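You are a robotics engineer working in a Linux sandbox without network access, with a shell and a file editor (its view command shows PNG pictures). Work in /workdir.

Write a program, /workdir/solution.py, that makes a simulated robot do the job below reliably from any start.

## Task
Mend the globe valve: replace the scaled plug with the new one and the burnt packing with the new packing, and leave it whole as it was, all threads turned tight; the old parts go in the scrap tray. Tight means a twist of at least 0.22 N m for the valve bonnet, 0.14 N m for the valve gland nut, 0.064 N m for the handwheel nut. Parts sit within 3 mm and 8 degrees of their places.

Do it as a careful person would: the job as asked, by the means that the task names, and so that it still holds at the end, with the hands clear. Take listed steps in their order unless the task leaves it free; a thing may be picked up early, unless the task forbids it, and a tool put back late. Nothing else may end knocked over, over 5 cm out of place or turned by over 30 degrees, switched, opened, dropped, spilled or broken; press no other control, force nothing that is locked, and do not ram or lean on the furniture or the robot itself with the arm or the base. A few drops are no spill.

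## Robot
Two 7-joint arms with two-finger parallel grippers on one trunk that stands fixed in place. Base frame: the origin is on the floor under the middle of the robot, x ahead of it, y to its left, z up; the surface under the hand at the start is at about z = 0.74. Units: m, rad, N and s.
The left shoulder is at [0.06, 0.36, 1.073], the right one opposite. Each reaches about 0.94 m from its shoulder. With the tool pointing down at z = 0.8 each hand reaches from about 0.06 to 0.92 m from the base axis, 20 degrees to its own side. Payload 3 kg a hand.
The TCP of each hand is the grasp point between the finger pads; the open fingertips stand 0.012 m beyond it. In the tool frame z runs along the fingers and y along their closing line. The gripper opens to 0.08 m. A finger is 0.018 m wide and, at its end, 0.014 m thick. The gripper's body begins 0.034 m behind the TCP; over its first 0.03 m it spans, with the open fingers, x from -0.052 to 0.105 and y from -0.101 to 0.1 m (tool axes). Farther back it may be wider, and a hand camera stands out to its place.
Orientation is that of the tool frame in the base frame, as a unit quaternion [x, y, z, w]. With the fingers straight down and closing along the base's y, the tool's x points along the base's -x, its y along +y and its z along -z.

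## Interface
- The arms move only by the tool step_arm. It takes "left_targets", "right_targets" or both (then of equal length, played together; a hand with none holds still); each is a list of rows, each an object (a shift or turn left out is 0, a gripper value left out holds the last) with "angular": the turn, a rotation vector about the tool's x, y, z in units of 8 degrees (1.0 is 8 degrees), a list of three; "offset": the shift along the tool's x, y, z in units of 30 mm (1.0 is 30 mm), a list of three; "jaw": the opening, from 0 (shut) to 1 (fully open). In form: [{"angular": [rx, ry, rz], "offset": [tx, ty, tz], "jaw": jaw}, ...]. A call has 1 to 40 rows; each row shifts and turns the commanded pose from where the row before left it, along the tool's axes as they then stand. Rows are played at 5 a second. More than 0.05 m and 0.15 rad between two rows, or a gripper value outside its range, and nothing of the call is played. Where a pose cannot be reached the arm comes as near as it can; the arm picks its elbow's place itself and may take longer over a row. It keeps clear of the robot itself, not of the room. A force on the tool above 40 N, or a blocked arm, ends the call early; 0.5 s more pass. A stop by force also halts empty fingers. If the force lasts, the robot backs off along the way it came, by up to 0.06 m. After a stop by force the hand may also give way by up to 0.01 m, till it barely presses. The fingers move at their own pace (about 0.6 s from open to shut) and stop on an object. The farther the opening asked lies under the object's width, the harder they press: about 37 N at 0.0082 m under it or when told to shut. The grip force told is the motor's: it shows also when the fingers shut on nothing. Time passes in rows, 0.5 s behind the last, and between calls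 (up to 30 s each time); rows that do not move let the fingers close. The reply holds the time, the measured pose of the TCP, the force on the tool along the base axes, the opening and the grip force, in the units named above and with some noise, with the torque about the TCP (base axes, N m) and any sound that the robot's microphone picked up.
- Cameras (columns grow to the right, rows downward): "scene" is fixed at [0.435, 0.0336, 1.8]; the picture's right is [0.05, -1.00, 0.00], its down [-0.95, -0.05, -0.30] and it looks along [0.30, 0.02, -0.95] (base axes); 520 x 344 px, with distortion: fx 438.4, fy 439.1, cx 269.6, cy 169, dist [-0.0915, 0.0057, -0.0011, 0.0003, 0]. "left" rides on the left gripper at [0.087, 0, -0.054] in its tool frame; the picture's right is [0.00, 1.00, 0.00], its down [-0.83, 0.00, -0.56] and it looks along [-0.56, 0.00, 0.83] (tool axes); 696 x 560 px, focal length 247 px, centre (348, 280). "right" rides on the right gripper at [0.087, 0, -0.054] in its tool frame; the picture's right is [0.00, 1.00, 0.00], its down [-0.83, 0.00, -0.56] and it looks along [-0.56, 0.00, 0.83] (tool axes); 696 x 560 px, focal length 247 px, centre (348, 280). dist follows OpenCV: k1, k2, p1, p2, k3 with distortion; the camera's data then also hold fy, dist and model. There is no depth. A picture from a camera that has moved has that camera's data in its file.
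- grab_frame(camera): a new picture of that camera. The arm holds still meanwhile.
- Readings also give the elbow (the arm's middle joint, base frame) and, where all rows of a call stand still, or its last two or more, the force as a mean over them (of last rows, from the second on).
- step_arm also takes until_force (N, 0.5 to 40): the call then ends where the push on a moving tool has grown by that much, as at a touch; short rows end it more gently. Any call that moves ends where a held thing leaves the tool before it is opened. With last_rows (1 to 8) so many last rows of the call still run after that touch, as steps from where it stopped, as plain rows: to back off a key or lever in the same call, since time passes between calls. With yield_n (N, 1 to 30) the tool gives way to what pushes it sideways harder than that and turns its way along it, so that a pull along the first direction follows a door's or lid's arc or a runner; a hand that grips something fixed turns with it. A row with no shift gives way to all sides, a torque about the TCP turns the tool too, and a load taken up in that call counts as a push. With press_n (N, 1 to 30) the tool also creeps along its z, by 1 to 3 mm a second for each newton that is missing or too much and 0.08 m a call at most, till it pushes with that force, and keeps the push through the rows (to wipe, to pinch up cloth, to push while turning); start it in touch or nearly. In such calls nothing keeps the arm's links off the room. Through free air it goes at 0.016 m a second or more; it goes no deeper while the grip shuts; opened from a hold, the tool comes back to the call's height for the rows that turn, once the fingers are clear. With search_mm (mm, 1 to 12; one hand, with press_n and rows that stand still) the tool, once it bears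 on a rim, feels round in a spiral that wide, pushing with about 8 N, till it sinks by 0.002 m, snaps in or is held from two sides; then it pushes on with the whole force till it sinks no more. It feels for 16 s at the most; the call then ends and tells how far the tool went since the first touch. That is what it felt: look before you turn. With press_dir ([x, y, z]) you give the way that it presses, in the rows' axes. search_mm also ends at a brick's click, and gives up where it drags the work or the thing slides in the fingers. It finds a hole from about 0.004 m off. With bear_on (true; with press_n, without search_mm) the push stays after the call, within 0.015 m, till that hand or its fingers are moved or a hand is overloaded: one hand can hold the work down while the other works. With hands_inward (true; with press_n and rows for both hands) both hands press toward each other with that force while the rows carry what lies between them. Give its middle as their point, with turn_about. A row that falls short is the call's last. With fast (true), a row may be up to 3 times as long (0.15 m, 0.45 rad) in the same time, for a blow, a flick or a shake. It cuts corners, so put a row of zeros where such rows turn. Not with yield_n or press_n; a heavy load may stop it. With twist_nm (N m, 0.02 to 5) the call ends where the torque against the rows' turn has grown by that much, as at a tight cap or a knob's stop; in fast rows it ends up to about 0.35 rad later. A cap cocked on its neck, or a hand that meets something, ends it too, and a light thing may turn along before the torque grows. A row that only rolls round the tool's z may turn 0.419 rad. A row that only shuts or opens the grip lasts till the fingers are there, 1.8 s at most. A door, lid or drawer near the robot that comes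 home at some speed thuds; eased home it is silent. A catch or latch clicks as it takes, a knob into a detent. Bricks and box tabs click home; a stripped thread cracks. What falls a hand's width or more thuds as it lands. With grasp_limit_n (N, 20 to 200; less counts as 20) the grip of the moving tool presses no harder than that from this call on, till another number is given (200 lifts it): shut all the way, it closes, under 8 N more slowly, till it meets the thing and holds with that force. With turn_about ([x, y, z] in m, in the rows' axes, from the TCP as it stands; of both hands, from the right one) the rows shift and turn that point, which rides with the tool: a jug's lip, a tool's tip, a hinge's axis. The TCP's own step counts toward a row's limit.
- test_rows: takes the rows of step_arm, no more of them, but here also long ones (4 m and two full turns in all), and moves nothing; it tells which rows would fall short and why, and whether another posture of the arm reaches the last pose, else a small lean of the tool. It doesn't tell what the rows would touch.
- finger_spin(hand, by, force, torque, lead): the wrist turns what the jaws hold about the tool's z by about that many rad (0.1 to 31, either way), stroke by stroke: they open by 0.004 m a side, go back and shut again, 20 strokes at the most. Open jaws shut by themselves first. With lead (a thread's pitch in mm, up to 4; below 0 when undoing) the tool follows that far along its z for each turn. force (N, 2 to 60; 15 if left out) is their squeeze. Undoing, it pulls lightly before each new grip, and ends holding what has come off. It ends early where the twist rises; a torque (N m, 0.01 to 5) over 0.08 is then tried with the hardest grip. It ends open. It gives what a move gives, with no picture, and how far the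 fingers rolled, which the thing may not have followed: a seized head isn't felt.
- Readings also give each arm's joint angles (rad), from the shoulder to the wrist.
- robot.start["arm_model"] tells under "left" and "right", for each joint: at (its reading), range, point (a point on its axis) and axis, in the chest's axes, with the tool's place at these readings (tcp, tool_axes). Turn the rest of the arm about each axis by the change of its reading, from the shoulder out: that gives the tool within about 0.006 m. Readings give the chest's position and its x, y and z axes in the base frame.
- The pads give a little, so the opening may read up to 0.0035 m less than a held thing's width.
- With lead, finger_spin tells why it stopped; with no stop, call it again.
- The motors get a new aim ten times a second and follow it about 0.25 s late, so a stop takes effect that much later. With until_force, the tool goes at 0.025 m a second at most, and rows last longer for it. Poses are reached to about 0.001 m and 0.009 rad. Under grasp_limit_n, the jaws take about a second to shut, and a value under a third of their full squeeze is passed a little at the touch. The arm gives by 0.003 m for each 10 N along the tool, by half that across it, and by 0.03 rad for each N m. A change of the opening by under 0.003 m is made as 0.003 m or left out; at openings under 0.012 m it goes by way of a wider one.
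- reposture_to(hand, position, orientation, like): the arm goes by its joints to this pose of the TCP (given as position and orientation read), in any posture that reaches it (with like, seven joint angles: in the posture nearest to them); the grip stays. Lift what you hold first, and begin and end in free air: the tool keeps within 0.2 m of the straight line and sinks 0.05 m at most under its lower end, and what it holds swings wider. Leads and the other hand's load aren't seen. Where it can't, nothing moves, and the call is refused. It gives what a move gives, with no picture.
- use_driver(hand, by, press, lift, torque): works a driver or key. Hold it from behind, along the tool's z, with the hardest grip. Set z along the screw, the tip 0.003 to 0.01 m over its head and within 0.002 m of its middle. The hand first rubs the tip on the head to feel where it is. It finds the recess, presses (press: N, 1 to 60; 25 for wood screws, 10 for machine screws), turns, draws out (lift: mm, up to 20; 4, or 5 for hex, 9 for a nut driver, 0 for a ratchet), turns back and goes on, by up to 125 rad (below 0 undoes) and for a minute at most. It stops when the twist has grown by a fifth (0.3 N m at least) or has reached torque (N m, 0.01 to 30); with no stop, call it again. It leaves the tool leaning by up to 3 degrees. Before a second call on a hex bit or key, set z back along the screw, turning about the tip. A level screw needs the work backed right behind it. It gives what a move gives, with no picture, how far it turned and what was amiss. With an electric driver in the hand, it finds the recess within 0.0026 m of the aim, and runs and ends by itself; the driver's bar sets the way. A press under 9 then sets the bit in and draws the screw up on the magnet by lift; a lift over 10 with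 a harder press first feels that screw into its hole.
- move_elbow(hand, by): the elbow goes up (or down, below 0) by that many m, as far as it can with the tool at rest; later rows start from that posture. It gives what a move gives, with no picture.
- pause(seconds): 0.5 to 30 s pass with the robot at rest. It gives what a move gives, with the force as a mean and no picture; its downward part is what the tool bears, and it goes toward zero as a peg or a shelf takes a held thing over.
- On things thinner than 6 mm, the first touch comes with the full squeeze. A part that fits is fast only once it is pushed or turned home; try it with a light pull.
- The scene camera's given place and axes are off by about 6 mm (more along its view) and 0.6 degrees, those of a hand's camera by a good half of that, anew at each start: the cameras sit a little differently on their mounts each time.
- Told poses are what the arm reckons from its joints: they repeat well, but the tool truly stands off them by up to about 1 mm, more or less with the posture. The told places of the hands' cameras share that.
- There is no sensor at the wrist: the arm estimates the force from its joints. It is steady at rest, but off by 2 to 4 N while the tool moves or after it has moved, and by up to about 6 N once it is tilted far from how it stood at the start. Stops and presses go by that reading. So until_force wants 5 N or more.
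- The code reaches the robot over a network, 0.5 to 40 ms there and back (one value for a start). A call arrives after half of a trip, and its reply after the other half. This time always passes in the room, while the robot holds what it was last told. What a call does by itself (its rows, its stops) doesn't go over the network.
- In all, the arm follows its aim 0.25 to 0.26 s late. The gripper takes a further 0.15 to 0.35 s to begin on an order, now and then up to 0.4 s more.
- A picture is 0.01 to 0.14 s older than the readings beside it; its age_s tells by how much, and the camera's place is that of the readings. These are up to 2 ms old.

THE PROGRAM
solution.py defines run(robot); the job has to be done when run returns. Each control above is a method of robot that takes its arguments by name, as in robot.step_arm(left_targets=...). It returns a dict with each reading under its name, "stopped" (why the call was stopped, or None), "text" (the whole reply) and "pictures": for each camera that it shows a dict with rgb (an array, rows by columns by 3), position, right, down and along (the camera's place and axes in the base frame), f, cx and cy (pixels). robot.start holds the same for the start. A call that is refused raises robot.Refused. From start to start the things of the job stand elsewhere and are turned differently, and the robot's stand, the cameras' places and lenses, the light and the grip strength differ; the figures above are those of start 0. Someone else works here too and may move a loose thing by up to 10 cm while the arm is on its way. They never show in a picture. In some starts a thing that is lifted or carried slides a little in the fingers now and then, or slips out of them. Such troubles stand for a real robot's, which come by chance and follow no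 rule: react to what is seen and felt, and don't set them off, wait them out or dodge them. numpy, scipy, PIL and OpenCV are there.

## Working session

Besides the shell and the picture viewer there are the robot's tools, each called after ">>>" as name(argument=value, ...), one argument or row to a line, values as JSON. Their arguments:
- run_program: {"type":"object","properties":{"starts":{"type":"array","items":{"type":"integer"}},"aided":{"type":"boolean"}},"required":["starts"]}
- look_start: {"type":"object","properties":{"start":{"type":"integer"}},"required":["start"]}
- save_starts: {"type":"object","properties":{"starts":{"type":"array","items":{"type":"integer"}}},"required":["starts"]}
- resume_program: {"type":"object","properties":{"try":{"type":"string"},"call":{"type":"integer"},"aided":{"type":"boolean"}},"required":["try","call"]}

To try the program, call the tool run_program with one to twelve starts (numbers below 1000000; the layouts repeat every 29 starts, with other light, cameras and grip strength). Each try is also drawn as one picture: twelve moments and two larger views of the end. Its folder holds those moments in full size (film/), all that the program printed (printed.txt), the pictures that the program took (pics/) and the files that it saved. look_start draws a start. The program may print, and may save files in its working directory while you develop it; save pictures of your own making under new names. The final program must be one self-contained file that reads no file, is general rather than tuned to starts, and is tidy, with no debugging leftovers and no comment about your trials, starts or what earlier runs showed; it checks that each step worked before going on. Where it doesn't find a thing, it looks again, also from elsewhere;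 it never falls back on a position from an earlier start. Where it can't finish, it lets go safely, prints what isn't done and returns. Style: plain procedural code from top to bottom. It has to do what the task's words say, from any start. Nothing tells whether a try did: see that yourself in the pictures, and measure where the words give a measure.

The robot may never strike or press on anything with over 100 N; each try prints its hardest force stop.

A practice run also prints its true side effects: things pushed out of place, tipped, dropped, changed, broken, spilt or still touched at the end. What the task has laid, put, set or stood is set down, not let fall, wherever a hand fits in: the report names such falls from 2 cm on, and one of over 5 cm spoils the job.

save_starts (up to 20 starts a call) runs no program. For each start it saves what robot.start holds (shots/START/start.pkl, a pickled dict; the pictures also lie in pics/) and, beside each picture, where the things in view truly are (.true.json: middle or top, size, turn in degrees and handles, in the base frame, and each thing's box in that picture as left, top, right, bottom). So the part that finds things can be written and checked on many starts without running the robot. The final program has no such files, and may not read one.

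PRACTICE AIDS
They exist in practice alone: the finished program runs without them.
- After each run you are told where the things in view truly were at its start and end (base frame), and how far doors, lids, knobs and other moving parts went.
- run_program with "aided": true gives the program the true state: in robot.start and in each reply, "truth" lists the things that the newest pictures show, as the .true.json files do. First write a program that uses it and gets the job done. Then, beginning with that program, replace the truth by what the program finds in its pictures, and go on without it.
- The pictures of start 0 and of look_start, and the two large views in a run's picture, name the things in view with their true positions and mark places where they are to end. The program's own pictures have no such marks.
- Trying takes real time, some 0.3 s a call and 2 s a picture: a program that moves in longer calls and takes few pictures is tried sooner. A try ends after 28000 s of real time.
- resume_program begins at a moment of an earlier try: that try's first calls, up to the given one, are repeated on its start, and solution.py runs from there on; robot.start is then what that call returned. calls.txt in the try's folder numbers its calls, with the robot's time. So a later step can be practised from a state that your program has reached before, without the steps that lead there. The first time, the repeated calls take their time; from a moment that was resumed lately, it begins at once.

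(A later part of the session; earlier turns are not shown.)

```bash
cd /workdir; cat src/e_handle.py src/f_valve.py
```

```text
# ---------------------------------------------------------------- picking up and setting down

def clearing(name):
    """The opening with which the fingers pass round a part."""
    return min(PARTS[name]['jaws'] + CLEARANCE, 0.08)


def close_on(hand, name, foot, axes):
    """Shuts the fingers and notes how the part sits in them; the pads square it up as they close."""
    width, size, lying = set_jaws(hand, 0), PARTS[name], abs(axes[2, 2]) < 0.7
    point, tool_axes = tool(hand)
    middle, axes = tool_axes.T @ (middle_of(name, foot, axes) - point), tool_axes.T @ axes
    by_ends = abs(axes[1, 2]) > 0.7
    if lying and size['tall'] < 0.02:
        by_ends = abs(width - size['tall']) < abs(width - size['jaws'])
    if abs(width - size['tall' if by_ends else 'jaws']) > 0.004:
        set_jaws(hand, max(width + CLEARANCE, clearing(name)))
        lose(name, point)
        raise Setback(f'the fingers shut to {1000 * width:.1f} mm, which is not the {name}')
    if name in REVERSIBLE and axes[2, 2] > 0:
        axes = axes * [1, -1, -1]
    squared = axes[:, 2] * ([0, 1, 0] if by_ends else [1, 0, 1])
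    axes = Rotation.from_rotvec(swing(axes[:, 2], squared)).as_matrix() @ axes
    forget(name)
    held[hand] = dict(name=name, foot=middle * [1, 0, 1] - axes[:, 2] * size['tall'] / 2, axes=axes, width=width)


def width_across(name, axis):
    """How wide a part is between the pads, given its axis in the tool's frame."""
    return PARTS[name]['tall' if abs(axis[1]) > 0.7 else 'jaws']


def standing_tilt(axis):
    """The tilt of the tool at which a part stands upright, given its axis in the tool's frame."""
    return np.pi / 2 if abs(axis[1]) > 0.7 else np.arctan2(-axis[0], -axis[2])


def held_foot(hand):
    point, axes = tool(hand)
    return point + axes @ held[hand]['foot']


def let_go(hand):
    grip = held.pop(hand)
    set_jaws(hand, grip['width'] + CLEARANCE)


def carrying_pose(hand, foot, yaw):
    """The pose with this yaw that has the held part upright on that foot."""
    pose = make_pose(foot, yaw, standing_tilt(held[hand]['axes'][:, 2]))
    return shifted(pose, -axes_of(pose) @ held[hand]['foot'])


def wrist_in_reach(hand, pose):
    fingers = axes_of(pose)[:, 2]
    wrist = pose[:3] - 0.207 * fingers - link['shoulder'][hand]
    along = wrist @ fingers
    return np.hypot(np.sqrt(wrist @ wrist - along ** 2) - 0.088, along) < REACH - 0.08


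def awkwardness(hand, pose, opening, skip=None):
    """What a pose near the table costs: much where the hand barely fits, without end where it can't go."""
    if SIDE[hand] * pose[1] < -0.27 or not all(wrist_in_reach(hand, at_height(pose, z)) for z in (pose[2], TRAVEL)):
        return np.inf
    space, ahead = room(pose, opening, skip), bearing(hand, pose[:3])
    fingers = axes_of(pose)[:, 2]
    inward = np.hypot(*fingers[:2]) - fingers @ heading(ahead)
    cost = 0.2 * abs(pose[3] - ahead) + inward - 60 * min(space, 0.025) + TIGHT * (space < 0.004)
    return cost if space > -0.001 else np.inf


def first_reachable(hand, choices):
    """Of choices that begin with a cost and a pose, the cheapest that the arm can get to from above."""
    for choice in sorted(choices, key=lambda choice: choice[0])[:12]:
        if choice[0] < np.inf:
            go_home(OTHER[hand])
            high = max(aim[hand][2], TRAVEL)
            if reachable(hand, at_height(aim[hand], high), at_height(choice[1], TRAVEL), choice[1]):
                return choice
    return None


def lowest_finger(pose):
    """How far the fingertips reach below the TCP."""
    return -(finger_points(0) @ axes_of(pose).T)[:, 2].min()


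def grasp_point(name, yaw):
    """The point of a loose part that the pads should cover: near its top if it is long, else its middle."""
    part, size = loose[name], PARTS[name]
    axis = part['axes'][:, 2]
    near_top = size['tall'] > 0.02 and axis[2] > -0.7 and abs(axis @ heading(yaw + np.pi / 2)) < 0.7
    return part['foot'] + axis * (size['grip'] - 0.004 if near_top else size['tall'] / 2)


def grasp_pose(name, yaw, tilt, ahead):
    pose = make_pose(grasp_point(name, yaw) + ahead * heading(yaw), yaw, tilt)
    pose = shifted(pose, -0.004 * axes_of(pose)[:, 2])
    return at_height(pose, max(pose[2], loose[name]['floor'] + lowest_finger(pose) + 0.001))


def grasp_choices(hand, name):
    """Ways to take a loose part, in four ranks: straight from above, fit to stand it up with, other, and tight."""
    part, ranks = loose[name], ([], [], [], [])
    axis, middle = part['axes'][:, 2], mid_yaw(hand, part['foot'])
    yaws = middle + np.radians(np.arange(-150, 151, 15))
    if abs(axis[2]) < 0.7:
        yaws = middle + wrap(np.arctan2(axis[1], axis[0]) + np.arange(4) * np.pi / 2 - middle)
    blocked = [bad for bad in scene['blocked'] if apart(bad, part['foot']) < 0.04]
    hemmed = blocked or gap(middle_of(name, part['foot'], part['axes'])[None], name)[0] < 0.02
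    tilts = np.radians([0, 9, 14, 18, 22, 26, 35, 45, -9, -16, -22, -27, -32, -38, -48])
    for yaw, tilt, ahead in product(yaws[np.abs(yaws - middle) < 2.7], tilts, (0, -0.005, 0.005) if hemmed else (0,)):
        pose = grasp_pose(name, yaw, tilt, ahead)
        inside = axis @ axes_of(pose)
        needed = standing_tilt(-inside if name in REVERSIBLE and inside[2] > 0 else inside)
        opening = width_across(name, inside) + CLEARANCE
        tips = finger_points(opening) @ axes_of(pose).T + pose[:3]
        cost = awkwardness(hand, pose, opening, name) + 6 * np.mean(clutter_gap(tips) < -0.01) + 100 * abs(ahead)
        cost += sum(TIGHT if apart(bad, pose) < 0.003 else 1 for bad in blocked if abs(wrap(yaw - bad[3], np.pi)) < 0.6)
        rank = 3 if cost > TIGHT / 2 else 0 if abs(needed) < 0.05 else 1 if -1.33 < needed < 0.82 else 2
        ranks[rank].append((cost + 2 * abs(needed if rank == 1 else tilt), pose, yaw, tilt, ahead))
    return ranks


def pick_up(hand, name, yaw, tilt, ahead):
    """Takes a loose part in a way that was planned for how it was last seen."""
    pose, before = grasp_pose(name, yaw, tilt, ahead), loose[name]
    opening = width_across(name, before['axes'][:, 2] @ axes_of(pose)) + CLEARANCE
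    middle = middle_of(name, before['foot'], before['axes'])
    travel(hand, shifted(pose, UP * (0.05 + 0.06 * max(tilt, 0))), opening)
    if not see_loose(look(hand), name, middle):
        lose(name, middle)
        raise Setback(f'the {name} is not where it was')
    part = loose[name]
    axis, moved = part['axes'][:, 2], np.linalg.norm(middle_of(name, part['foot'], part['axes']) - middle)
    if moved > 0.015 or not same_way(name, axis, before['axes'][:, 2]):
        raise Setback(f'the {name} has moved')
    if abs(axis[2]) < 0.7:
        yaw += wrap(np.arctan2(axis[1], axis[0]) - yaw, np.pi / 2)
    pose = grasp_pose(name, yaw, tilt, ahead)
    glide(hand, shifted(pose, UP * 0.025))
    on_floor = pose[2] - lowest_finger(pose) < part['floor'] + 0.002
    if feel(hand, shifted(pose, -UP * 0.004 * on_floor), step=0.001 if on_floor else 0.004):
        if tool(hand)[0][2] - lowest_finger(pose) > grasp_point(name, yaw)[2] + 0.0005:
            scene['blocked'].append(pose)
            raise Setback(f'something is in the way of the fingers at the {name}')
        move(hand, shifted(aim[hand], UP * min(0.0012, PARTS[name]['tall'] / 10)))
    close_on(hand, name, part['foot'], part['axes'])
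    glide(hand, shifted(aim[hand], UP * 0.03))


def placing_pose(hand, spot, yaw, tilt):
    """The pose in which the held part is over a spot and either it or a fingertip touches down."""
    grip, pose = held[hand], make_pose(spot, yaw, tilt)
    foot, axes = axes_of(pose) @ grip['foot'], axes_of(pose) @ grip['axes']
    depth = max(underside(grip['name'], axes[:, 2]) - foot[2], lowest_finger(pose))
    return shifted(pose, UP * depth - middle_of(grip['name'], foot, axes) * [1, 1, 0])


def placing_tilts(hand):
    """Tilts of the tool for standing the held part, then for laying it; a squat part settles by itself."""
    upright = standing_tilt(held[hand]['axes'][:, 2])
    slacks = np.radians([0, 8, 15, 22] if PARTS[held[hand]['name']]['tall'] < 0.035 else [0])
    goals = (upright, upright - np.copysign(np.pi / 2, upright))
    return [goal - np.clip(goal, -slack, slack) for goal in goals for slack in slacks]


def placing_choices(hand, spot, tilt):
    """Ways to set the held part down; one that will lie should have its foot pointing away from the arm."""
    choices, away = [], heading(bearing(hand, spot) + 0.7 * SIDE[hand])
    for yaw in mid_yaw(hand, spot) + np.radians(np.arange(-150, 151, 15)):
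        pose = placing_pose(hand, spot, yaw, tilt)
        pointing = axes_of(pose) @ held[hand]['axes'][:, 2] @ away
        choices.append((awkwardness(hand, pose, held[hand]['width'] + CLEARANCE) + pointing, pose, yaw))
    return choices


def set_down(hand, spot, view=None):
    """Sets the held part on a spot of the table or the tray, upright if that can be done."""
    name = held[hand]['name']
    see_held(hand, view or look(hand))
    for tilt in placing_tilts(hand):
        choice = first_reachable(hand, placing_choices(hand, spot, tilt))
        if choice:
            break
    else:
        raise Setback(f'there is no way to set the {name} down')
    pose = choice[1]
    travel(hand, shifted(pose, UP * (0.018 + BONNET_HANG * (name == 'spindle'))))
    feel(hand, shifted(pose, -UP * 0.008))
    opinions[name] = spot, [[(axes_of(pose) @ held[hand]['axes'][:, 2], 0.07)]]
    let_go(hand)
    lose(name, spot)
    glide(hand, shifted(aim[hand], UP * (0.05 + 0.06 * max(tilt, 0))))
    if not see_loose(look(hand), name, spot):
        raise Setback(f'the {name} is not where it was set down')


def plan_grasp(name, hands):
    """The best hand and way to take a loose part that is wanted upright in one of some hands."""
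    nearest = sorted(SIDE, key=lambda hand: distance(hand, loose[name]['foot']))
    ranks = {hand: grasp_choices(hand, name) for hand in SIDE}
    for hand, rank in [(hand, 0) for hand in hands] + [(hand, rank) for rank in range(4) for hand in nearest]:
        choice = first_reachable(hand, ranks[hand][rank])
        if choice:
            return hand, *choice[2:]
    lose(name, loose[name]['foot'])
    raise Setback(f'there is no way to take hold of the {name}')


def fetch(name, hands, upright=True):
    """Gets a loose part into one of these hands, by way of a nearer spot if it has to be taken anew."""
    if name not in loose:
        lose(name, scene['valve'])
        raise Missing(f'the {name} has not been found')
    for _ in range(5):
        hand, *way = plan_grasp(name, hands)
        pick_up(hand, name, *way)
        if hand in hands and (not upright or abs(standing_tilt(held[hand]['axes'][:, 2])) < 0.05):
            return hand
        set_down(hand, free_spot({hand, hands[0]}))
    raise Setback(f'the {name} does not come to stand')


def make_safe():
    """Lifts the hands clear, lets go of the wheel and sets down whatever is held."""
    for hand in SIDE:
        if hand != link['holding'] and hand not in link['home']:
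            if hand not in held and reading(hand, 'finger_force') > 5:
                set_jaws(hand, reading(hand, 'opening') + CLEARANCE)
            rise(hand)
    release_wheel()
    for hand in list(held):
        set_down(hand, free_spot([hand]))


# ---------------------------------------------------------------- work on the valve

def on_axis(height):
    return scene['valve'] + UP * height


def valve_top():
    return max([z + PARTS[name]['tall'] for name, z in fitted.items()] + [BODY_TOP])


def valve_hands():
    """The hands that reach the valve with the tool upright, the right one first."""
    hands = [hand for hand in ('right', 'left') if distance(hand, scene['valve']) < REACH - 0.005]
    return hands or [min(SIDE, key=lambda hand: distance(hand, scene['valve']))]


def over_valve(hand, height, yaw, opening):
    """Brings the hand over the valve, finds the valve's axis afresh and returns the view."""
    pose = make_pose(on_axis(height), yaw)
    if np.linalg.norm(aim[hand][:2] - pose[:2]) < 0.01 and np.hypot(*aim[hand][4:]) < 0.1:
        glide(hand, at_height(aim[hand], pose[2]))
        glide(hand, pose, opening)
    else:
        travel(hand, pose, opening)
    return see_valve(hand)


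def hold_wheel(hand):
    """Grips the handwheel from the side, so that the spindle cannot turn."""
    yaw = -SIDE[hand] * np.radians(80)
    pose = make_pose(on_axis(0.158) - 0.003 * heading(yaw), yaw, np.radians(84))
    above = shifted(pose, UP * 0.05 - 0.03 * heading(yaw))
    travel(hand, at_height(above, TRAVEL + 0.06), 0.08)
    glide(hand, above)
    see_valve(hand)
    pose[:3] = on_axis(0.158) - 0.003 * heading(yaw)
    glide(hand, shifted(pose, UP * 0.02))
    link['holding'] = hand
    if feel(hand, pose, force=10, step=0.004):
        raise Setback('something is in the way of the hand that holds the wheel')
    if abs(set_jaws(hand, 0) - PARTS['wheel']['jaws']) > 0.004:
        raise Setback('the wheel is not in the fingers')


def release_wheel():
    hand = link['holding']
    if hand:
        go_home(OTHER[hand])
        set_jaws(hand, 0.08)
        link['holding'] = None
        glide(hand, shifted(aim[hand], UP * 0.03 - 0.07 * heading(aim[hand][3])))
        go_home(hand)


def stroke_ends(hand):
    """The smallest and the greatest yaw that the wrist's last joint allows here."""
    now = reading(hand, 'joint angles')[6]
    low, high = link['roll range'][hand]
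    return sorted(aim[hand][3] + SIDE[hand] * (angle - now) for angle in (low + 0.3, high - 0.3))


def roll_poses(hand, start, end, height, climb):
    return [make_pose(on_axis(height + climb * k), start + (end - start) * k) for k in (0, 1)]


def orbit_poses(hand, start, end, height, climb):
    """The tilted hand circles the bonnet's neck, with the spindle between its palm and its camera."""
    poses = []
    for k in np.linspace(0, 1, int(np.ceil(abs(end - start) / 0.26)) + 1):
        toward = start + (end - start) * k
        point = on_axis(height + climb * k) - 0.003 * heading(toward)
        poses.append(make_pose(point, toward - SIDE[hand] * np.pi, np.radians(38), toward))
    return poses


def unscrew(hand, name, poses_for, start, end):
    """Turns a part, stroke by stroke, till it follows a light pull. It ends in the fingers."""
    (turns, pitch), size, share = THREADS[name], PARTS[name], (end - start) / TURN
    shut, wide = jaw_row(0), jaw_row(size['jaws'] + 0.012)
    set_jaws(hand, 0)
    for stroke in range(int(2.2 * turns / share)):
        if abs(reading(hand, 'opening') - size['jaws']) > 0.0035:
            raise Setback(f'the fingers are not on the {name}')
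        climb = np.clip(size['seat'] + turns * pitch - fitted[name], 0, pitch * share)
        poses = poses_for(hand, start, end, fitted[name] + size['grip'], climb)
        move(hand, *poses[1:], turn=0.4 if stroke else 0.2, fast=True)
        fitted[name] += climb
        if fitted[name] > size['seat'] + 0.85 * turns * pitch:
            move(hand, shifted(poses[-1], UP * 0.0045), step=0.0023, after=[{}, {}])
            if tool(hand)[0][2] - poses[-1][2] > 0.003:
                return
            move(hand, poses[-1])
        back = poses_for(hand, end, start, fitted[name] + size['grip'], 0)
        move(hand, *back[1:], turn=0.42, before=[wide], after=[shut], fast=True)
    raise Setback(f'the {name} does not come off its thread')


def descend_on(hand, name, yaw):
    """Brings the open fingers down round a part on the valve."""
    height = max(fitted[name] + PARTS[name]['grip'], LOWEST_OVER_SPINDLE if 'spindle' in fitted else 0.0)
    over_valve(hand, valve_top() + 0.03, bearing(hand, scene['valve']), clearing(name))
    if abs(yaw - aim[hand][3]) > 0.3:
        glide(hand, make_pose(aim[hand][:3], yaw))
    glide(hand, make_pose(on_axis(height + 0.012), yaw))
    if feel(hand, make_pose(on_axis(height), yaw), force=8, step=0.004):
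        if aim[hand][2] > on_axis(height)[2] + 0.002:
            lose(name, scene['valve'])
            raise Setback(f'something is in the way of the fingers at the {name}')


def draw_off(hand):
    """Lifts the held part straight up till it is clear of the valve; one that sticks is lowered back."""
    name, start = held[hand]['name'], aim[hand]
    lift = on_axis(valve_top() + 0.008 + 0.025 * (name == 'spindle'))[2] - held_foot(hand)[2]
    try:
        if feel(hand, shifted(start, UP * max(lift, 0.005)), force=14, step=0.005):
            play(hand, [{}, {}])
            raise Caught(f'the {name} is caught on the valve')
    except Setback:
        held.pop(hand, None)
        lose(name, scene['valve'])
        feel(hand, at_height(aim[hand], start[2]), step=0.003)
        set_jaws(hand, clearing(name))
        raise


def unscrew_from_above(hand, name):
    yaw = mid_yaw(hand, scene['valve']) - 2.3
    descend_on(hand, name, yaw)
    unscrew(hand, name, roll_poses, yaw, stroke_ends(hand)[1])
    close_on(hand, name, tool(hand)[0] - UP * PARTS[name]['grip'], np.eye(3))
    draw_off(hand)


def lift_off(hand, name):
    descend_on(hand, name, bearing(hand, scene['valve']))
    close_on(hand, name, on_axis(fitted[name]), np.eye(3))
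    draw_off(hand)


def unscrew_bonnet():
    """Undoes the bonnet and leaves it resting on its thread."""
    hand = valve_hands()[0]
    height, ahead = fitted['bonnet'] + PARTS['bonnet']['grip'], bearing(hand, scene['valve'])
    over_valve(hand, SPINDLE_TIP + 0.03, ahead, 0.046)
    rise(hand)
    untwist(hand, 0.3)
    while True:
        start, end = sorted([ahead + SIDE[hand] * scene['orbit'], ahead - SIDE[hand] * np.radians(10)])
        poses = orbit_poses(hand, start, end, height, 0)
        behind = shifted(poses[0], -0.04 * heading(start) + UP * 0.01)
        scene['orbit'] = max(scene['orbit'] - 0.2, 0.8)
        if scene['orbit'] == 0.8 or reachable(hand, at_height(behind, TRAVEL), behind, *poses):
            break
    travel(hand, behind)
    glide(hand, shifted(poses[0], -0.012 * heading(start)))
    try:
        if feel(hand, poses[0], force=8, step=0.004):
            raise Setback('something is in the way of the fingers at the bonnet')
        unscrew(hand, 'bonnet', orbit_poses, start, end)
        feel(hand, shifted(aim[hand], -UP * 0.008))
    finally:
        set_jaws(hand, 0.046)
        glide(hand, shifted(aim[hand], UP * 0.01 - 0.065 * axes_of(aim[hand])[:, 2] * [1, 1, 0]))
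        glide(hand, make_pose([*aim[hand][:2], TRAVEL], aim[hand][3]))
    for name in fitted.keys() & {'bonnet', 'old packing'}:
        fitted[name] = PARTS[name]['seat'] + BONNET_LIFT


def lower_onto(hand, rest, mouth, yaw):
    """Lowers the held part onto the valve till its foot is at the rest height; it stays in the fingers."""
    name = held[hand]['name']
    travel(hand, carrying_pose(hand, on_axis(mouth + 0.025), bearing(hand, scene['valve'])))
    see_held(hand, see_valve(hand))
    if abs(standing_tilt(held[hand]['axes'][:, 2])) > 0.12:
        raise Setback(f'the {name} has swung in the fingers')
    goal = carrying_pose(hand, on_axis(rest - 0.003), yaw)
    if 'spindle' in fitted:
        goal[2] = max(goal[2], on_axis(LOWEST_OVER_SPINDLE)[2])
    if abs(yaw - aim[hand][3]) > 0.6:
        glide(hand, at_height(goal, aim[hand][2]))
    glide(hand, carrying_pose(hand, on_axis(mouth + 0.006), yaw))
    for nudge in range(12):
        aside = 0.0008 * np.sqrt(nudge) * heading(yaw + 2.4 * nudge)
        if nudge:
            move(hand, shifted(aim[hand], UP * 0.003), at_height(shifted(goal, aside), aim[hand][2] + 0.003))
        if not feel(hand, shifted(goal, aside), step=0.003) or held_foot(hand)[2] < on_axis(rest + 0.003)[2]:
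            return
    raise Setback(f'the {name} does not go onto the valve')


def screw_down(hand, name, turns, pitch):
    """Runs the held part down its thread to a little short of its seat."""
    start, end, size = stroke_ends(hand)[0], aim[hand][3], PARTS[name]
    share, height = (end - start) / TURN, held_foot(hand)[2] - TABLE - 0.0008
    shut, wide = jaw_row(0), jaw_row(size['jaws'] + 0.012)
    move(hand, *[carrying_pose(hand, on_axis(height - pitch * share * k), end - share * TURN * k)
                 for k in np.linspace(0, 1, 15)[1:]], turn=0.4, fast=True)
    del held[hand]
    done = share
    while True:
        fitted[name] = size['seat'] + pitch * (turns - done)
        share = min(share, turns - 0.15 - done)
        if share < 0.01:
            break
        first, last = roll_poses(hand, end, end - share * TURN, fitted[name] + size['grip'] - 0.0005, -pitch * share)
        move(hand, first, turn=0.42, before=[wide], after=[shut], fast=True)
        move(hand, last, turn=0.4, fast=True)
        done += share
    move(hand, make_pose(aim[hand][:3], (start + end) / 2), turn=0.42, before=[wide], fast=True)


def tighten(hand, name, torque):
    """Twists a part on till it stands still under the torque, or gives no more than the pads do three times over."""
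    firm = 0
    for _ in range(7):
        text = call('finger_spin', hand=hand, by=7, force=30, torque=torque, lead=1000 * THREADS[name][1])['text']
        adopt_measured(hand)
        told = re.search(r'fingers rolled: *(-?[\d.]+)', text)
        rolled = abs(float(told[1])) if told and 'torque asked' in text else np.inf
        firm = firm + 1 if rolled < 0.45 else 0
        if rolled < 0.1 or firm == 3:
            return
        move(hand, at_height(aim[hand], on_axis(PARTS[name]['seat'] + PARTS[name]['grip'])[2]))
    raise Setback(f'the {name} does not get tight')


def square_spindle():
    """Turns the spindle's square in line with the valve by pinching it between the flat pads."""
    hand = valve_hands()[0]
    ahead = bearing(hand, scene['valve'])
    see_valve_yaw([over_valve(hand, SPINDLE_TIP + 0.03, ahead, 0.022)])
    yaw = ahead + wrap(scene['valve yaw'] - ahead, np.pi / 2)
    glide(hand, make_pose(on_axis(SPINDLE_TIP + 0.016), yaw))
    if feel(hand, make_pose(on_axis(0.1695), yaw), force=8, step=0.005):
        raise Setback('something is in the way of the fingers at the spindle')
    for twist in (0.5, -0.5, 0.25):
        if set_jaws(hand, 0) < 0.0083:
            move(hand, make_pose(on_axis(0.1695), yaw), after=[jaw_row(0.022)])
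            return
        move(hand, make_pose(on_axis(0.1695), yaw + twist), before=[jaw_row(0.022)])
    raise Setback('the square of the spindle does not line up')
```

```bash
cd /workdir; cat src/g_job.py src/z_dev.py dev/drop.py dev/build.sh dev/ed.py
```

```text
# ---------------------------------------------------------------- the job

def take_off(hand, name):
    """Gets a part off the valve and into a hand."""
    if name == 'nut':
        hold_wheel(OTHER[hand])
    try:
        if name in THREADS:
            unscrew_from_above(hand, name)
        else:
            lift_off(hand, name)
    except Caught:
        if name == 'spindle' and seen_on_valve(name):
            unscrew_bonnet()
        raise
    release_wheel()


def remove(name):
    if name in fitted:
        hand = valve_hands()[0]
        take_off(hand, name)
        set_down(hand, free_spot([hand]))


def scrap(name, end):
    """Takes an old part off the valve and sets it down in one end of the tray."""
    carriers = [hand for hand in ('right', 'left') if distance(hand, scene['tray'][0]) < REACH - 0.02]
    carriers = carriers or [min(SIDE, key=lambda hand: distance(hand, scene['tray'][0]))]
    if name in fitted:
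        hand = ([hand for hand in valve_hands() if hand in carriers] + valve_hands())[0]
        take_off(hand, name)
        if hand not in carriers:
            set_down(hand, free_spot(SIDE))
    if name in loose and not scrapped(name):
        hand = fetch(name, carriers, upright=False)
    if not held:
        return
    middle = scene['tray'][0]
    yaw = bearing(hand, middle)
    travel(hand, make_pose(middle + UP * 0.23 - 0.03 * heading(yaw), yaw))
    view = look(hand)
    if not find_tray([view], middle, 0.16):
        lost['tray'] = middle
        raise Setback('the tray is not where it was')
    middle, yaw = scene['tray']
    set_down(hand, np.array([*(middle + 0.02 * end * heading(yaw))[:2], FLOORS['tray']]), view)
    if not scrapped(name):
        raise Setback(f'the {name} is not in the tray')


def scrapped(name):
    return name in loose and in_tray(middle_of(name, loose[name]['foot'], loose[name]['axes']))


def gather_scrap():
    """Makes sure that the old parts are in the tray."""
    for name, end in (('old packing', 1), ('old plug', -1)):
        if name not in loose:
            search_table(name)
        if name not in loose:
            raise Missing(f'the {name} has not been found')
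        if not scrapped(name):
            scrap(name, end)


def check_seated(name, rest):
    """Looks whether a part has gone home on the valve; one that stands too high is taken off again."""
    lose(name, scene['valve'])
    if not (seen_on_valve(name) or felt_on_valve(name)) or name not in fitted:
        raise Setback(f'the {name} is not on the valve')
    if fitted[name] > rest + 0.0035:
        remove(name)
        raise Setback(f'the {name} did not go home')
    note_fitted(name, rest)


def refit(name, mouth):
    """Puts a part on the valve that needs no turning."""
    rest = rest_height(name)
    if name not in fitted:
        hand = fetch(name, valve_hands())
        yaw = bearing(hand, scene['valve'])
        if name == 'wheel':
            spokes = DOWN @ held[hand]['axes'][:, 0]
            yaw += wrap(scene['valve yaw'] - np.arctan2(spokes[1], spokes[0]) - yaw, np.pi / 2)
        lower_onto(hand, rest, mouth, yaw)
        let_go(hand)
        note_fitted(name, rest)
    check_seated(name, rest)


def screw_on(name, turns, torque):
    """Puts a nut on its thread, runs it down and tightens it."""
    hand, seat = valve_hands()[0], PARTS[name]['seat']
    rest = rest_height(name) + THREADS[name][0] * THREADS[name][1]
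    if name not in fitted:
        fetch(name, [hand])
    if name == 'nut':
        hold_wheel(OTHER[hand])
    if name in fitted:
        descend_on(hand, name, mid_yaw(hand, scene['valve']))
    else:
        lower_onto(hand, rest, SPINDLE_TIP, mid_yaw(hand, scene['valve']) + 2.3)
        screw_down(hand, name, turns, (rest - seat) / turns)
    tighten(hand, name, torque)
    fitted.update({part: PARTS[part]['seat'] for part in fitted})
    release_wheel()
    check_seated(name, seat)


def persist(task, step, *arguments):
    """Carries out one step of the job, and begins it again after a setback."""
    setbacks = []
    while len(setbacks) < 12 and sum(isinstance(setback, Missing) for setback in setbacks) < 3:
        try:
            if setbacks:
                make_safe()
            for name in sorted(lost, key=lambda name: name != 'valve'):
                search(name)
            return step(*arguments)
        except Setback as setback:
            print(f'Setback while trying to {task}: {setback}.')
            setbacks.append(setback)
    raise Setback(f'could not {task}')


STEPS = [
    ('find the valve and its spares', survey),
    ('take off the handwheel nut', remove, 'nut'),
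    ('take off the washer', remove, 'washer'),
    ('take off the handwheel', remove, 'wheel'),
    ('take off the gland nut', remove, 'gland'),
    ('take off the gland follower', remove, 'follower'),
    ('undo the bonnet', unscrew_bonnet),
    ('scrap the burnt packing', scrap, 'old packing', 1),
    ('lift out the bonnet and the spindle', remove, 'spindle'),
    ('scrap the scaled plug', scrap, 'old plug', -1),
    ('fit the new plug', refit, 'new plug', BODY_TOP),
    ('fit the spindle and the bonnet', refit, 'spindle', 0.118),
    ('fit the new packing', refit, 'new packing', SPINDLE_TIP),
    ('fit the gland follower', refit, 'follower', SPINDLE_TIP),
    ('tighten the gland nut and, through it, the bonnet', screw_on, 'gland', 8, 0.33),
    ('line up the spindle', square_spindle),
    ('fit the handwheel', refit, 'wheel', SPINDLE_TIP),
    ('fit the washer', refit, 'washer', SPINDLE_TIP),
    ('tighten the handwheel nut', screw_on, 'nut', 6, 0.13),
    ('have both old parts in the tray', gather_scrap),
]


def withdraw():
    """Lets go of everything and takes both hands away."""
    for _ in range(3):
        try:
            make_safe()
            for hand in SIDE:
                go_home(hand)
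            return
        except Setback as setback:
            print(f'Setback while drawing back: {setback}.')


def run(robot):
    start = robot.start
    chest, chest_axes = np.array(start['chest position']), np.array(start['chest axes'])
    for store in (link, aim, command, held, loose, lost, fitted, opinions, cameras, scene):
        store.clear()
    link.update(robot=robot, readings=start, home=set(SIDE), holding=None)
    link['shoulder'] = {hand: chest + start['arm_model'][hand]['point'][0] @ chest_axes for hand in SIDE}
    link['roll range'] = {hand: start['arm_model'][hand]['range'][6] for hand in SIDE}
    for hand in SIDE:
        adopt_measured(hand)
    fitted.update({name: part['seat'] for name, part in PARTS.items() if 'new' not in name})
    scene.update({'blocked': [], 'orbit': np.radians(100), 'valve yaw': 0.0})
    for index, step in enumerate(STEPS):
        try:
            persist(*step)
        except Setback:
            print('Not done: ' + '; '.join(task for task, *_ in STEPS[index:]) + '.')
            break
    else:
        print('The valve is mended.')
    withdraw()


# ---- development hooks
import builtins, pickle, time, json, os, traceback, functools
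np.set_printoptions(precision=4, suppress=True, linewidth=220)
LOG = open('log.txt', 'a')
def log(*a): builtins.print(*a, file=LOG, flush=True)
def print(*a): log('!!', *a)
KNOWN, COUNT, DEPTH, LAST = {}, [0], [0], {}
CFG = json.load(open('/workdir/dev/cfg.json'))
NAMES = {'nut': 'handwheel nut', 'wheel': 'red handwheel', 'gland': 'valve gland nut', 'follower': 'gland follower', 'old packing': 'burnt packing', 'washer': 'wheel washer',
         'new packing': 'new packing', 'bonnet': 'valve bonnet', 'spindle': 'valve spindle', 'old plug': 'scaled plug', 'new plug': 'new plug'}
_call = call
def call(control, **a):
    if COUNT[0] == 0:
        for t in link['robot'].start.get('truth', []): KNOWN[t['name']] = t
    try: r = _call(control, **a)
    except Setback as e: log('   refused', e); raise
    COUNT[0] += 1
    for t in r.get('truth', []): KNOWN[t['name']] = t
    ind = ' ' * DEPTH[0]
    if control == 'test_rows':
        if 'fall short' in r['text']: log(ind, f'#{COUNT[0]} test', r['text'][:150])
        return r
    if control == 'pause': return r
    h = a.get('hand') or a.get('camera') or ('left' if 'left_targets' in a else 'right')
    if control == 'grab_frame':
        pic = r['pictures'][h]; n = f'p{COUNT[0]:04d}'
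        cv2.imwrite(n + '.png', pic['rgb'][..., ::-1])
        st = {k: v for k, v in link['readings'].items() if k not in ('pictures', 'text', 'arm_model', 'truth')}
        tag = ' '.join(f.name for f in traceback.extract_stack()[-12:-1] if f.name not in ('g', 'persist', 'run', 'look'))
        pickle.dump(dict(pic={k: v for k, v in pic.items() if k != 'rgb'}, state=st, hand=h, tag=tag, known=dict(KNOWN), held=held, loose=loose, fitted=fitted, lost=lost, settled=True,
                         holding=link['holding'], shoulder=link['shoulder'], cameras=cameras, scene={k: v for k, v in scene.items() if k not in ('bare', 'first views')}), open(n + '.pkl', 'wb'))
        log(ind, f'#{COUNT[0]} pic {h}')
        return r
    p, R = tool(h)
    o = {k: v for k, v in a.items() if 'targets' not in k and k not in ('hand', 'fast', 'position', 'orientation', 'like')}
    rows = a.get(h + '_targets', []); q = r[h + '_joint angles']
    log(ind, f"#{COUNT[0]} [{r['time']:.0f}] {h[0]} {control[:4]} n={len(rows)} {o or ''} p={p} yaw={np.degrees(aim[h][3]):.0f} t={np.degrees(np.hypot(*aim[h][4:])):.0f} d={((p-aim[h][:3])*1000).round(1)} F={r[h+'_contact_force']} Mz={r[h+'_moment'][2]} w={r[h+'_opening']} q3={q[2]:.1f} q7={q[6]:.1f}")
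    for l in r['text'].split('\n'):
        if not l.startswith(('time', 'left_', 'right_', 'chest', 'left joints', 'right joints', 'stops so far')): log(ind, '     |', l.replace("the force on the tool changed by as much as was asked; the commanded pose now lies on the row's line, as far along as the tool got", 'touch'))
    return r
def traced(f):
    @functools.wraps(f)
    def g(*a, **k):
        log(' ' * DEPTH[0] + '>', f.__name__, *[x for x in a if isinstance(x, (str, float, int))], f"t={link['readings']['time']:.0f}")
        DEPTH[0] += 1
        try: return f(*a, **k)
        except Setback as e: log(' ' * DEPTH[0] + '< Setback', f.__name__, e); raise
        finally: DEPTH[0] -= 1
    return g
for _n in 'survey hold_wheel release_wheel unscrew unscrew_bonnet unscrew_from_above lift_off draw_off set_down fetch pick_up lower_onto screw_down tighten square_spindle search search_table inspect seen_on_valve felt_on_valve make_safe'.split():
    globals()[_n] = traced(globals()[_n])
def watch(name, report):
    f = globals()[name]
    def g(*a, **k):
        r = f(*a, **k)
        try: report(r, *a, **k)
        except Exception as e: log('   (report)', name, repr(e))
        return r
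    globals()[name] = g
def mm(v): return (1000 * np.array(v)).round(1)
def off(name, foot, axes):
    t = KNOWN.get(NAMES[name])
    return '-' if not t else f"err={mm(middle_of(name, foot, axes) - t['centre'])} tilt={np.degrees(np.arccos(np.clip(axes[2, 2], -1, 1))):.0f}/{t['tilt']}"
watch('refine', lambda r, v, n, *a: LAST.setdefault('loose', []).append(round(float(r[0]), 2)))
watch('fit_valve', lambda r, *a: LAST.update(valve=r[0]))
watch('fit_rigid', lambda r, *a: LAST.update(rigid=r[0]))
watch('see_loose', lambda r, v, n, near: log('@L', n, bool(r), sorted(LAST.pop('loose', []))[-2:], *((off(n, loose[n]['foot'], loose[n]['axes']), loose[n]['floor']) if r else ())))
watch('likely_places', lambda r, v, n, *a: len(v) > 1 and (LAST.pop('loose', 0), log('@P', n, [(round(float(f[0]), 2), *f[1][:2].round(3).tolist(), int(np.degrees(f[2]))) for f, *_ in r[:4]])))
watch('see_valve', lambda r, h: log('@V', round(LAST['valve'], 2), scene['valve'][:2], mm(scene['valve'] - KNOWN['globe valve body']['centre'])[:2] if KNOWN else ''))
watch('see_valve_yaw', lambda r, v: log('@Y', round(LAST['rigid'], 2), round(np.degrees(scene['valve yaw'])), KNOWN.get('globe valve body', {}).get('yaw', -90) + 90))
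watch('find_tray', lambda r, *a: log('@T', r, scene['tray'], KNOWN.get('scrap tray', {}).get('centre')))
watch('find_leaflet', lambda r, *a: log('@F', round(LAST['rigid'], 2), scene.get('leaflet'), KNOWN.get('globe valve leaflet', {}).get('centre')))
watch('height_on_valve', lambda r, v, n: log('@H', n, r and mm(r - rest_height(n)), LAST.get('height'), KNOWN and r and mm(r + TABLE - KNOWN[NAMES[n]]['foot_top_z'][0])))
watch('see_held', lambda r, h, v: log('@G', held[h]['name'], mm(held[h]['foot']), round(np.degrees(standing_tilt(held[h]['axes'][:, 2])), 1), off(held[h]['name'], held_foot(h), tool(h)[1] @ held[h]['axes'])))
_see_held = see_held
def see_held(h, v):
    log('@g', held[h]['name'], mm(held[h]['foot']), off(held[h]['name'], held_foot(h), tool(h)[1] @ held[h]['axes'])); _see_held(h, v)
_persist = persist
STEP = [0]
STORES = ('aim', 'command', 'held', 'loose', 'lost', 'fitted', 'scene', 'cameras', 'KNOWN')
def persist(task, step, *a):
    STEP[0] += 1
    res = CFG.get('resume')
    if res:
        k = CFG['step']
        if STEP[0] < k: return
        if STEP[0] == k:
            st = pickle.load(open(f'/workdir/runs/{res}/state{k}.pkl', 'rb'))
            for n in STORES: globals()[n].clear(); globals()[n].update(st[n])
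            link.update(st['link']); COUNT[0] = st['count']
            scene['first views'] = pickle.load(open(f'/workdir/runs/{res}/state2.pkl', 'rb'))['scene']['first views']
    if STEP[0] > CFG.get('last', 99) or STEP[0] in CFG.get('skip', []): return
    st = {n: globals()[n] for n in STORES}
    if STEP[0] > 2: st['scene'] = {k: v for k, v in scene.items() if k != 'first views'}
    st.update(link={k: v for k, v in link.items() if k not in ('robot', 'readings')}, count=COUNT[0])
    pickle.dump(st, open(f'state{STEP[0]}.pkl', 'wb'))
    log(f"=== step {STEP[0]} {task} call={COUNT[0]} t={link['readings']['time']:.0f}")
    return _persist(task, step, *a)
if CFG.get('extra'): exec(open('/workdir/dev/' + CFG['extra']).read())
_run = run
def run(robot):
    if 'arm_model' not in robot.start:
        s0 = pickle.load(open('/workdir/shots/0/start.pkl', 'rb'))
        robot.start['arm_model'] = s0['arm_model']
    try: _run(robot)
    except Exception: log('Error', traceback.format_exc()); builtins.print(traceback.format_exc()[-150:])
    for n, t in KNOWN.items():
        if 'centre' in t: log('END', n, t['centre'], t.get('yaw'), t.get('tilt'))
RNG = np.random.default_rng()
FUSE, DROPS = {}, {}
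_close_on = close_on
def close_on(hand, name, *a):
    _close_on(hand, name, *a)
    FUSE.pop(hand, None)
    if RNG.random() < CFG.get('p', 0.45) and DROPS.get(STEP[0], 0) < CFG.get('most', 1) and name in CFG.get('which', PARTS):
        FUSE[hand] = int(RNG.integers(3, 13 if name in loose or tool(hand)[0][2] < 0.84 and 'plug' not in name else 30))
_call2 = call
def call(control, **a):
    hand = 'left' if 'left_targets' in a else 'right'
    inside = {f.name for f in traceback.extract_stack()}
    if control == 'step_arm' and hand in held and hand in FUSE and not inside & {'screw_down', 'let_go'} and not ('feel' in inside and 'draw_off' not in inside):
        rows = a[hand + '_targets']
        if FUSE[hand] >= len(rows):
            FUSE[hand] -= len(rows)
        else:
            k = FUSE.pop(hand); DROPS[STEP[0]] = DROPS.get(STEP[0], 0) + 1
            rows = [dict(r) for r in rows[:k + 3]]
            rows[k].update(jaw_row(held[hand]['width'] + 0.012))
            a[hand + '_targets'] = rows + [{}, {}, {}, {'jaw': 0}, {}]
            log('@DROP', held[hand]['name'])
            r = dict(_call2(control, **a)); r['stopped'] = 'the held thing left the tool'
            r['text'] = r['text'].replace("row's line", '')
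            return r
    return _call2(control, **a)
cd /workdir/src
F="a_head.py b_motion.py c_room.py d_see.py d_find.py d_search.py e_handle.py f_valve.py g_job.py"
case "$1" in
dev) cat $F z_dev.py > ../solution.py;;
final) cat $F > ../solution.py;;
esac
python /workdir/dev/lint.py
def sub(f,*pairs):
    f='/workdir/src/'+f
    s=open(f).read()
    for a,b in pairs:
        assert s.count(a)==1,(s.count(a),a)
        s=s.replace(a,b)
    open(f,'w').write(s)
def fn(f,name,new):
    """replaces a whole top-level function"""
    import re
    f='/workdir/src/'+f; s=open(f).read()
    m=re.search(r'^def '+name+r'\(.*?(?=\n\n\n|\Z)',s,re.S|re.M); assert m,name
    if new: s=s[:m.start()]+new.strip('\n')+('\n' if m.end()==len(s) else '')+s[m.end():]
    else: s=s[:m.start()]+s[m.end()+3:]
    open(f,'w').write(s)
```

```bash
cd /workdir; echo '{}' > dev/cfg.json; ls runs; cat dev/br.sh dev/tt.sh dev/sum2.sh; grep -n "slipped\|@DROP\|=== step" runs/040_start47/log.txt | head -60
```

```text
030_start1
030_start3
031_start0
031_start14
031_start18
031_start23
031_start5
031_start9
035_start1
035_start12
035_start18
035_start20
035_start24
035_start25
036_start0
036_start12
036_start18
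036_start19
036_start2
036_start3
036_start4
036_start5
036_start6
036_start7
036_start8
036_start9
037_start0
037_start10
037_start11
037_start12
037_start13
037_start14
037_start15
037_start16
037_start17
037_start18
037_start21
037_start5
038_start22
038_start23
038_start26
038_start27
038_start28
038_start30
038_start31
038_start32
038_start33
038_start34
038_start35
038_start36
039_start37
039_start38
039_start39
039_start40
039_start41
039_start42
039_start43
039_start44
039_start45
039_start46
040_start47
040_start48
040_start49
040_start50
040_start51
040_start52
040_start53
040_start54
040_start55
040_start56
040_start57
040_start58
# br.sh run from to : brief log
sed -n "$2,$3p" /workdir/runs/$1/log.txt | grep -v "step n=\|repo n=\|release_wheel\|make_safe\|< Setback" | sed 's/!! Setback while trying to [^:]*:/!!/; s/\(\.[0-9][0-9]\)[0-9]\{5,\}/\1/g; s/^ *//' | awk '/pic (left|right)/{printf "%s ", $1; next} {print}' | cut -c1-${4:-170}
# tt.sh run from to : brief log with spins folded
sh /workdir/dev/br.sh $1 $2 $3 400 | sed 's/r fing n=0 {[^}]*}//; s/ t=[0-9] d=/ d=/; s/q3=.*//' | awk '/fingers rolled/{printf " R%s",$4; next} /strokes:/{next} /twist at the wrist rose/{printf " TQ"; next} {printf "\n%s",$0}' | cut -c1-${4:-170}
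cd /workdir; date; for d in runs/$1_*; do echo == $d $(grep "=== step" $d/log.txt | tail -1 | sed 's/=== step \([0-9]*\).* t=/\1:/'); grep -n "!!\|Error\|refused\|@DROP" $d/log.txt | grep -v "slipped in the fingers" | sed 's/!! Setback while trying to [^:]*://; s/!! Not done.*/NOT DONE/; s/@DROP /@/; s/(the readings.*//' | awk -F: '{k=$0; sub(/^[0-9]*:/,"",k); if (k==p) {n++} else {if (n) printf "(+%d) ", n; n=0; printf "%s:%s | ", $1, substr(k,1,70)}; p=k} END {print ""}' | cut -c1-${2:-900}; done
1:=== step 1 find the valve and its spares call=0 t=0
45:=== step 2 take off the handwheel nut call=57 t=59
88:@DROP nut
91: < Setback release_wheel the nut slipped in the fingers
92:!! Setback while trying to take off the handwheel nut: the nut slipped in the fingers.
109:=== step 3 take off the washer call=113 t=162
135:=== step 4 take off the handwheel call=135 t=184
161:=== step 5 take off the gland nut call=157 t=205
203:=== step 6 take off the gland follower call=194 t=276
229:=== step 7 undo the bonnet call=216 t=299
287:=== step 8 scrap the burnt packing call=275 t=407
315:=== step 9 lift out the bonnet and the spindle call=300 t=432
333:@DROP spindle
335: < Setback set_down the spindle slipped in the fingers
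336:!! Setback while trying to lift out the bonnet and the spindle: the spindle slipped in the fingers.
397:=== step 10 scrap the scaled plug call=384 t=520
425:=== step 11 fit the new plug call=408 t=546
482:=== step 12 fit the spindle and the bonnet call=461 t=611
631:@DROP spindle
634:  < Setback set_down the spindle slipped in the fingers
635: < Setback fetch the spindle slipped in the fingers
636:!! Setback while trying to fit the spindle and the bonnet: the spindle slipped in the fingers.
864:=== step 13 fit the new packing call=778 t=1011
913:@DROP new packing
916:  < Setback set_down the new packing slipped in the fingers
917: < Setback fetch the new packing slipped in the fingers
918:!! Setback while trying to fit the new packing: the new packing slipped in the fingers.
985:=== step 14 fit the gland follower call=872 t=1138
1028:=== step 15 tighten the gland nut and, through it, the bonnet call=903 t=1183
1040:  < Setback pick_up the gland slipped in the fingers
1041: < Setback fetch the gland slipped in the fingers
1042:!! Setback while trying to tighten the gland nut and, through it, the bonnet: the gland slipped in the fingers.
1077:  < Setback pick_up the gland slipped in the fingers
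1078: < Setback fetch the gland slipped in the fingers
1079:!! Setback while trying to tighten the gland nut and, through it, the bonnet: the gland slipped in the fingers.
1103: < Setback lower_onto the gland slipped in the fingers
1104:!! Setback while trying to tighten the gland nut and, through it, the bonnet: the gland slipped in the fingers.
```

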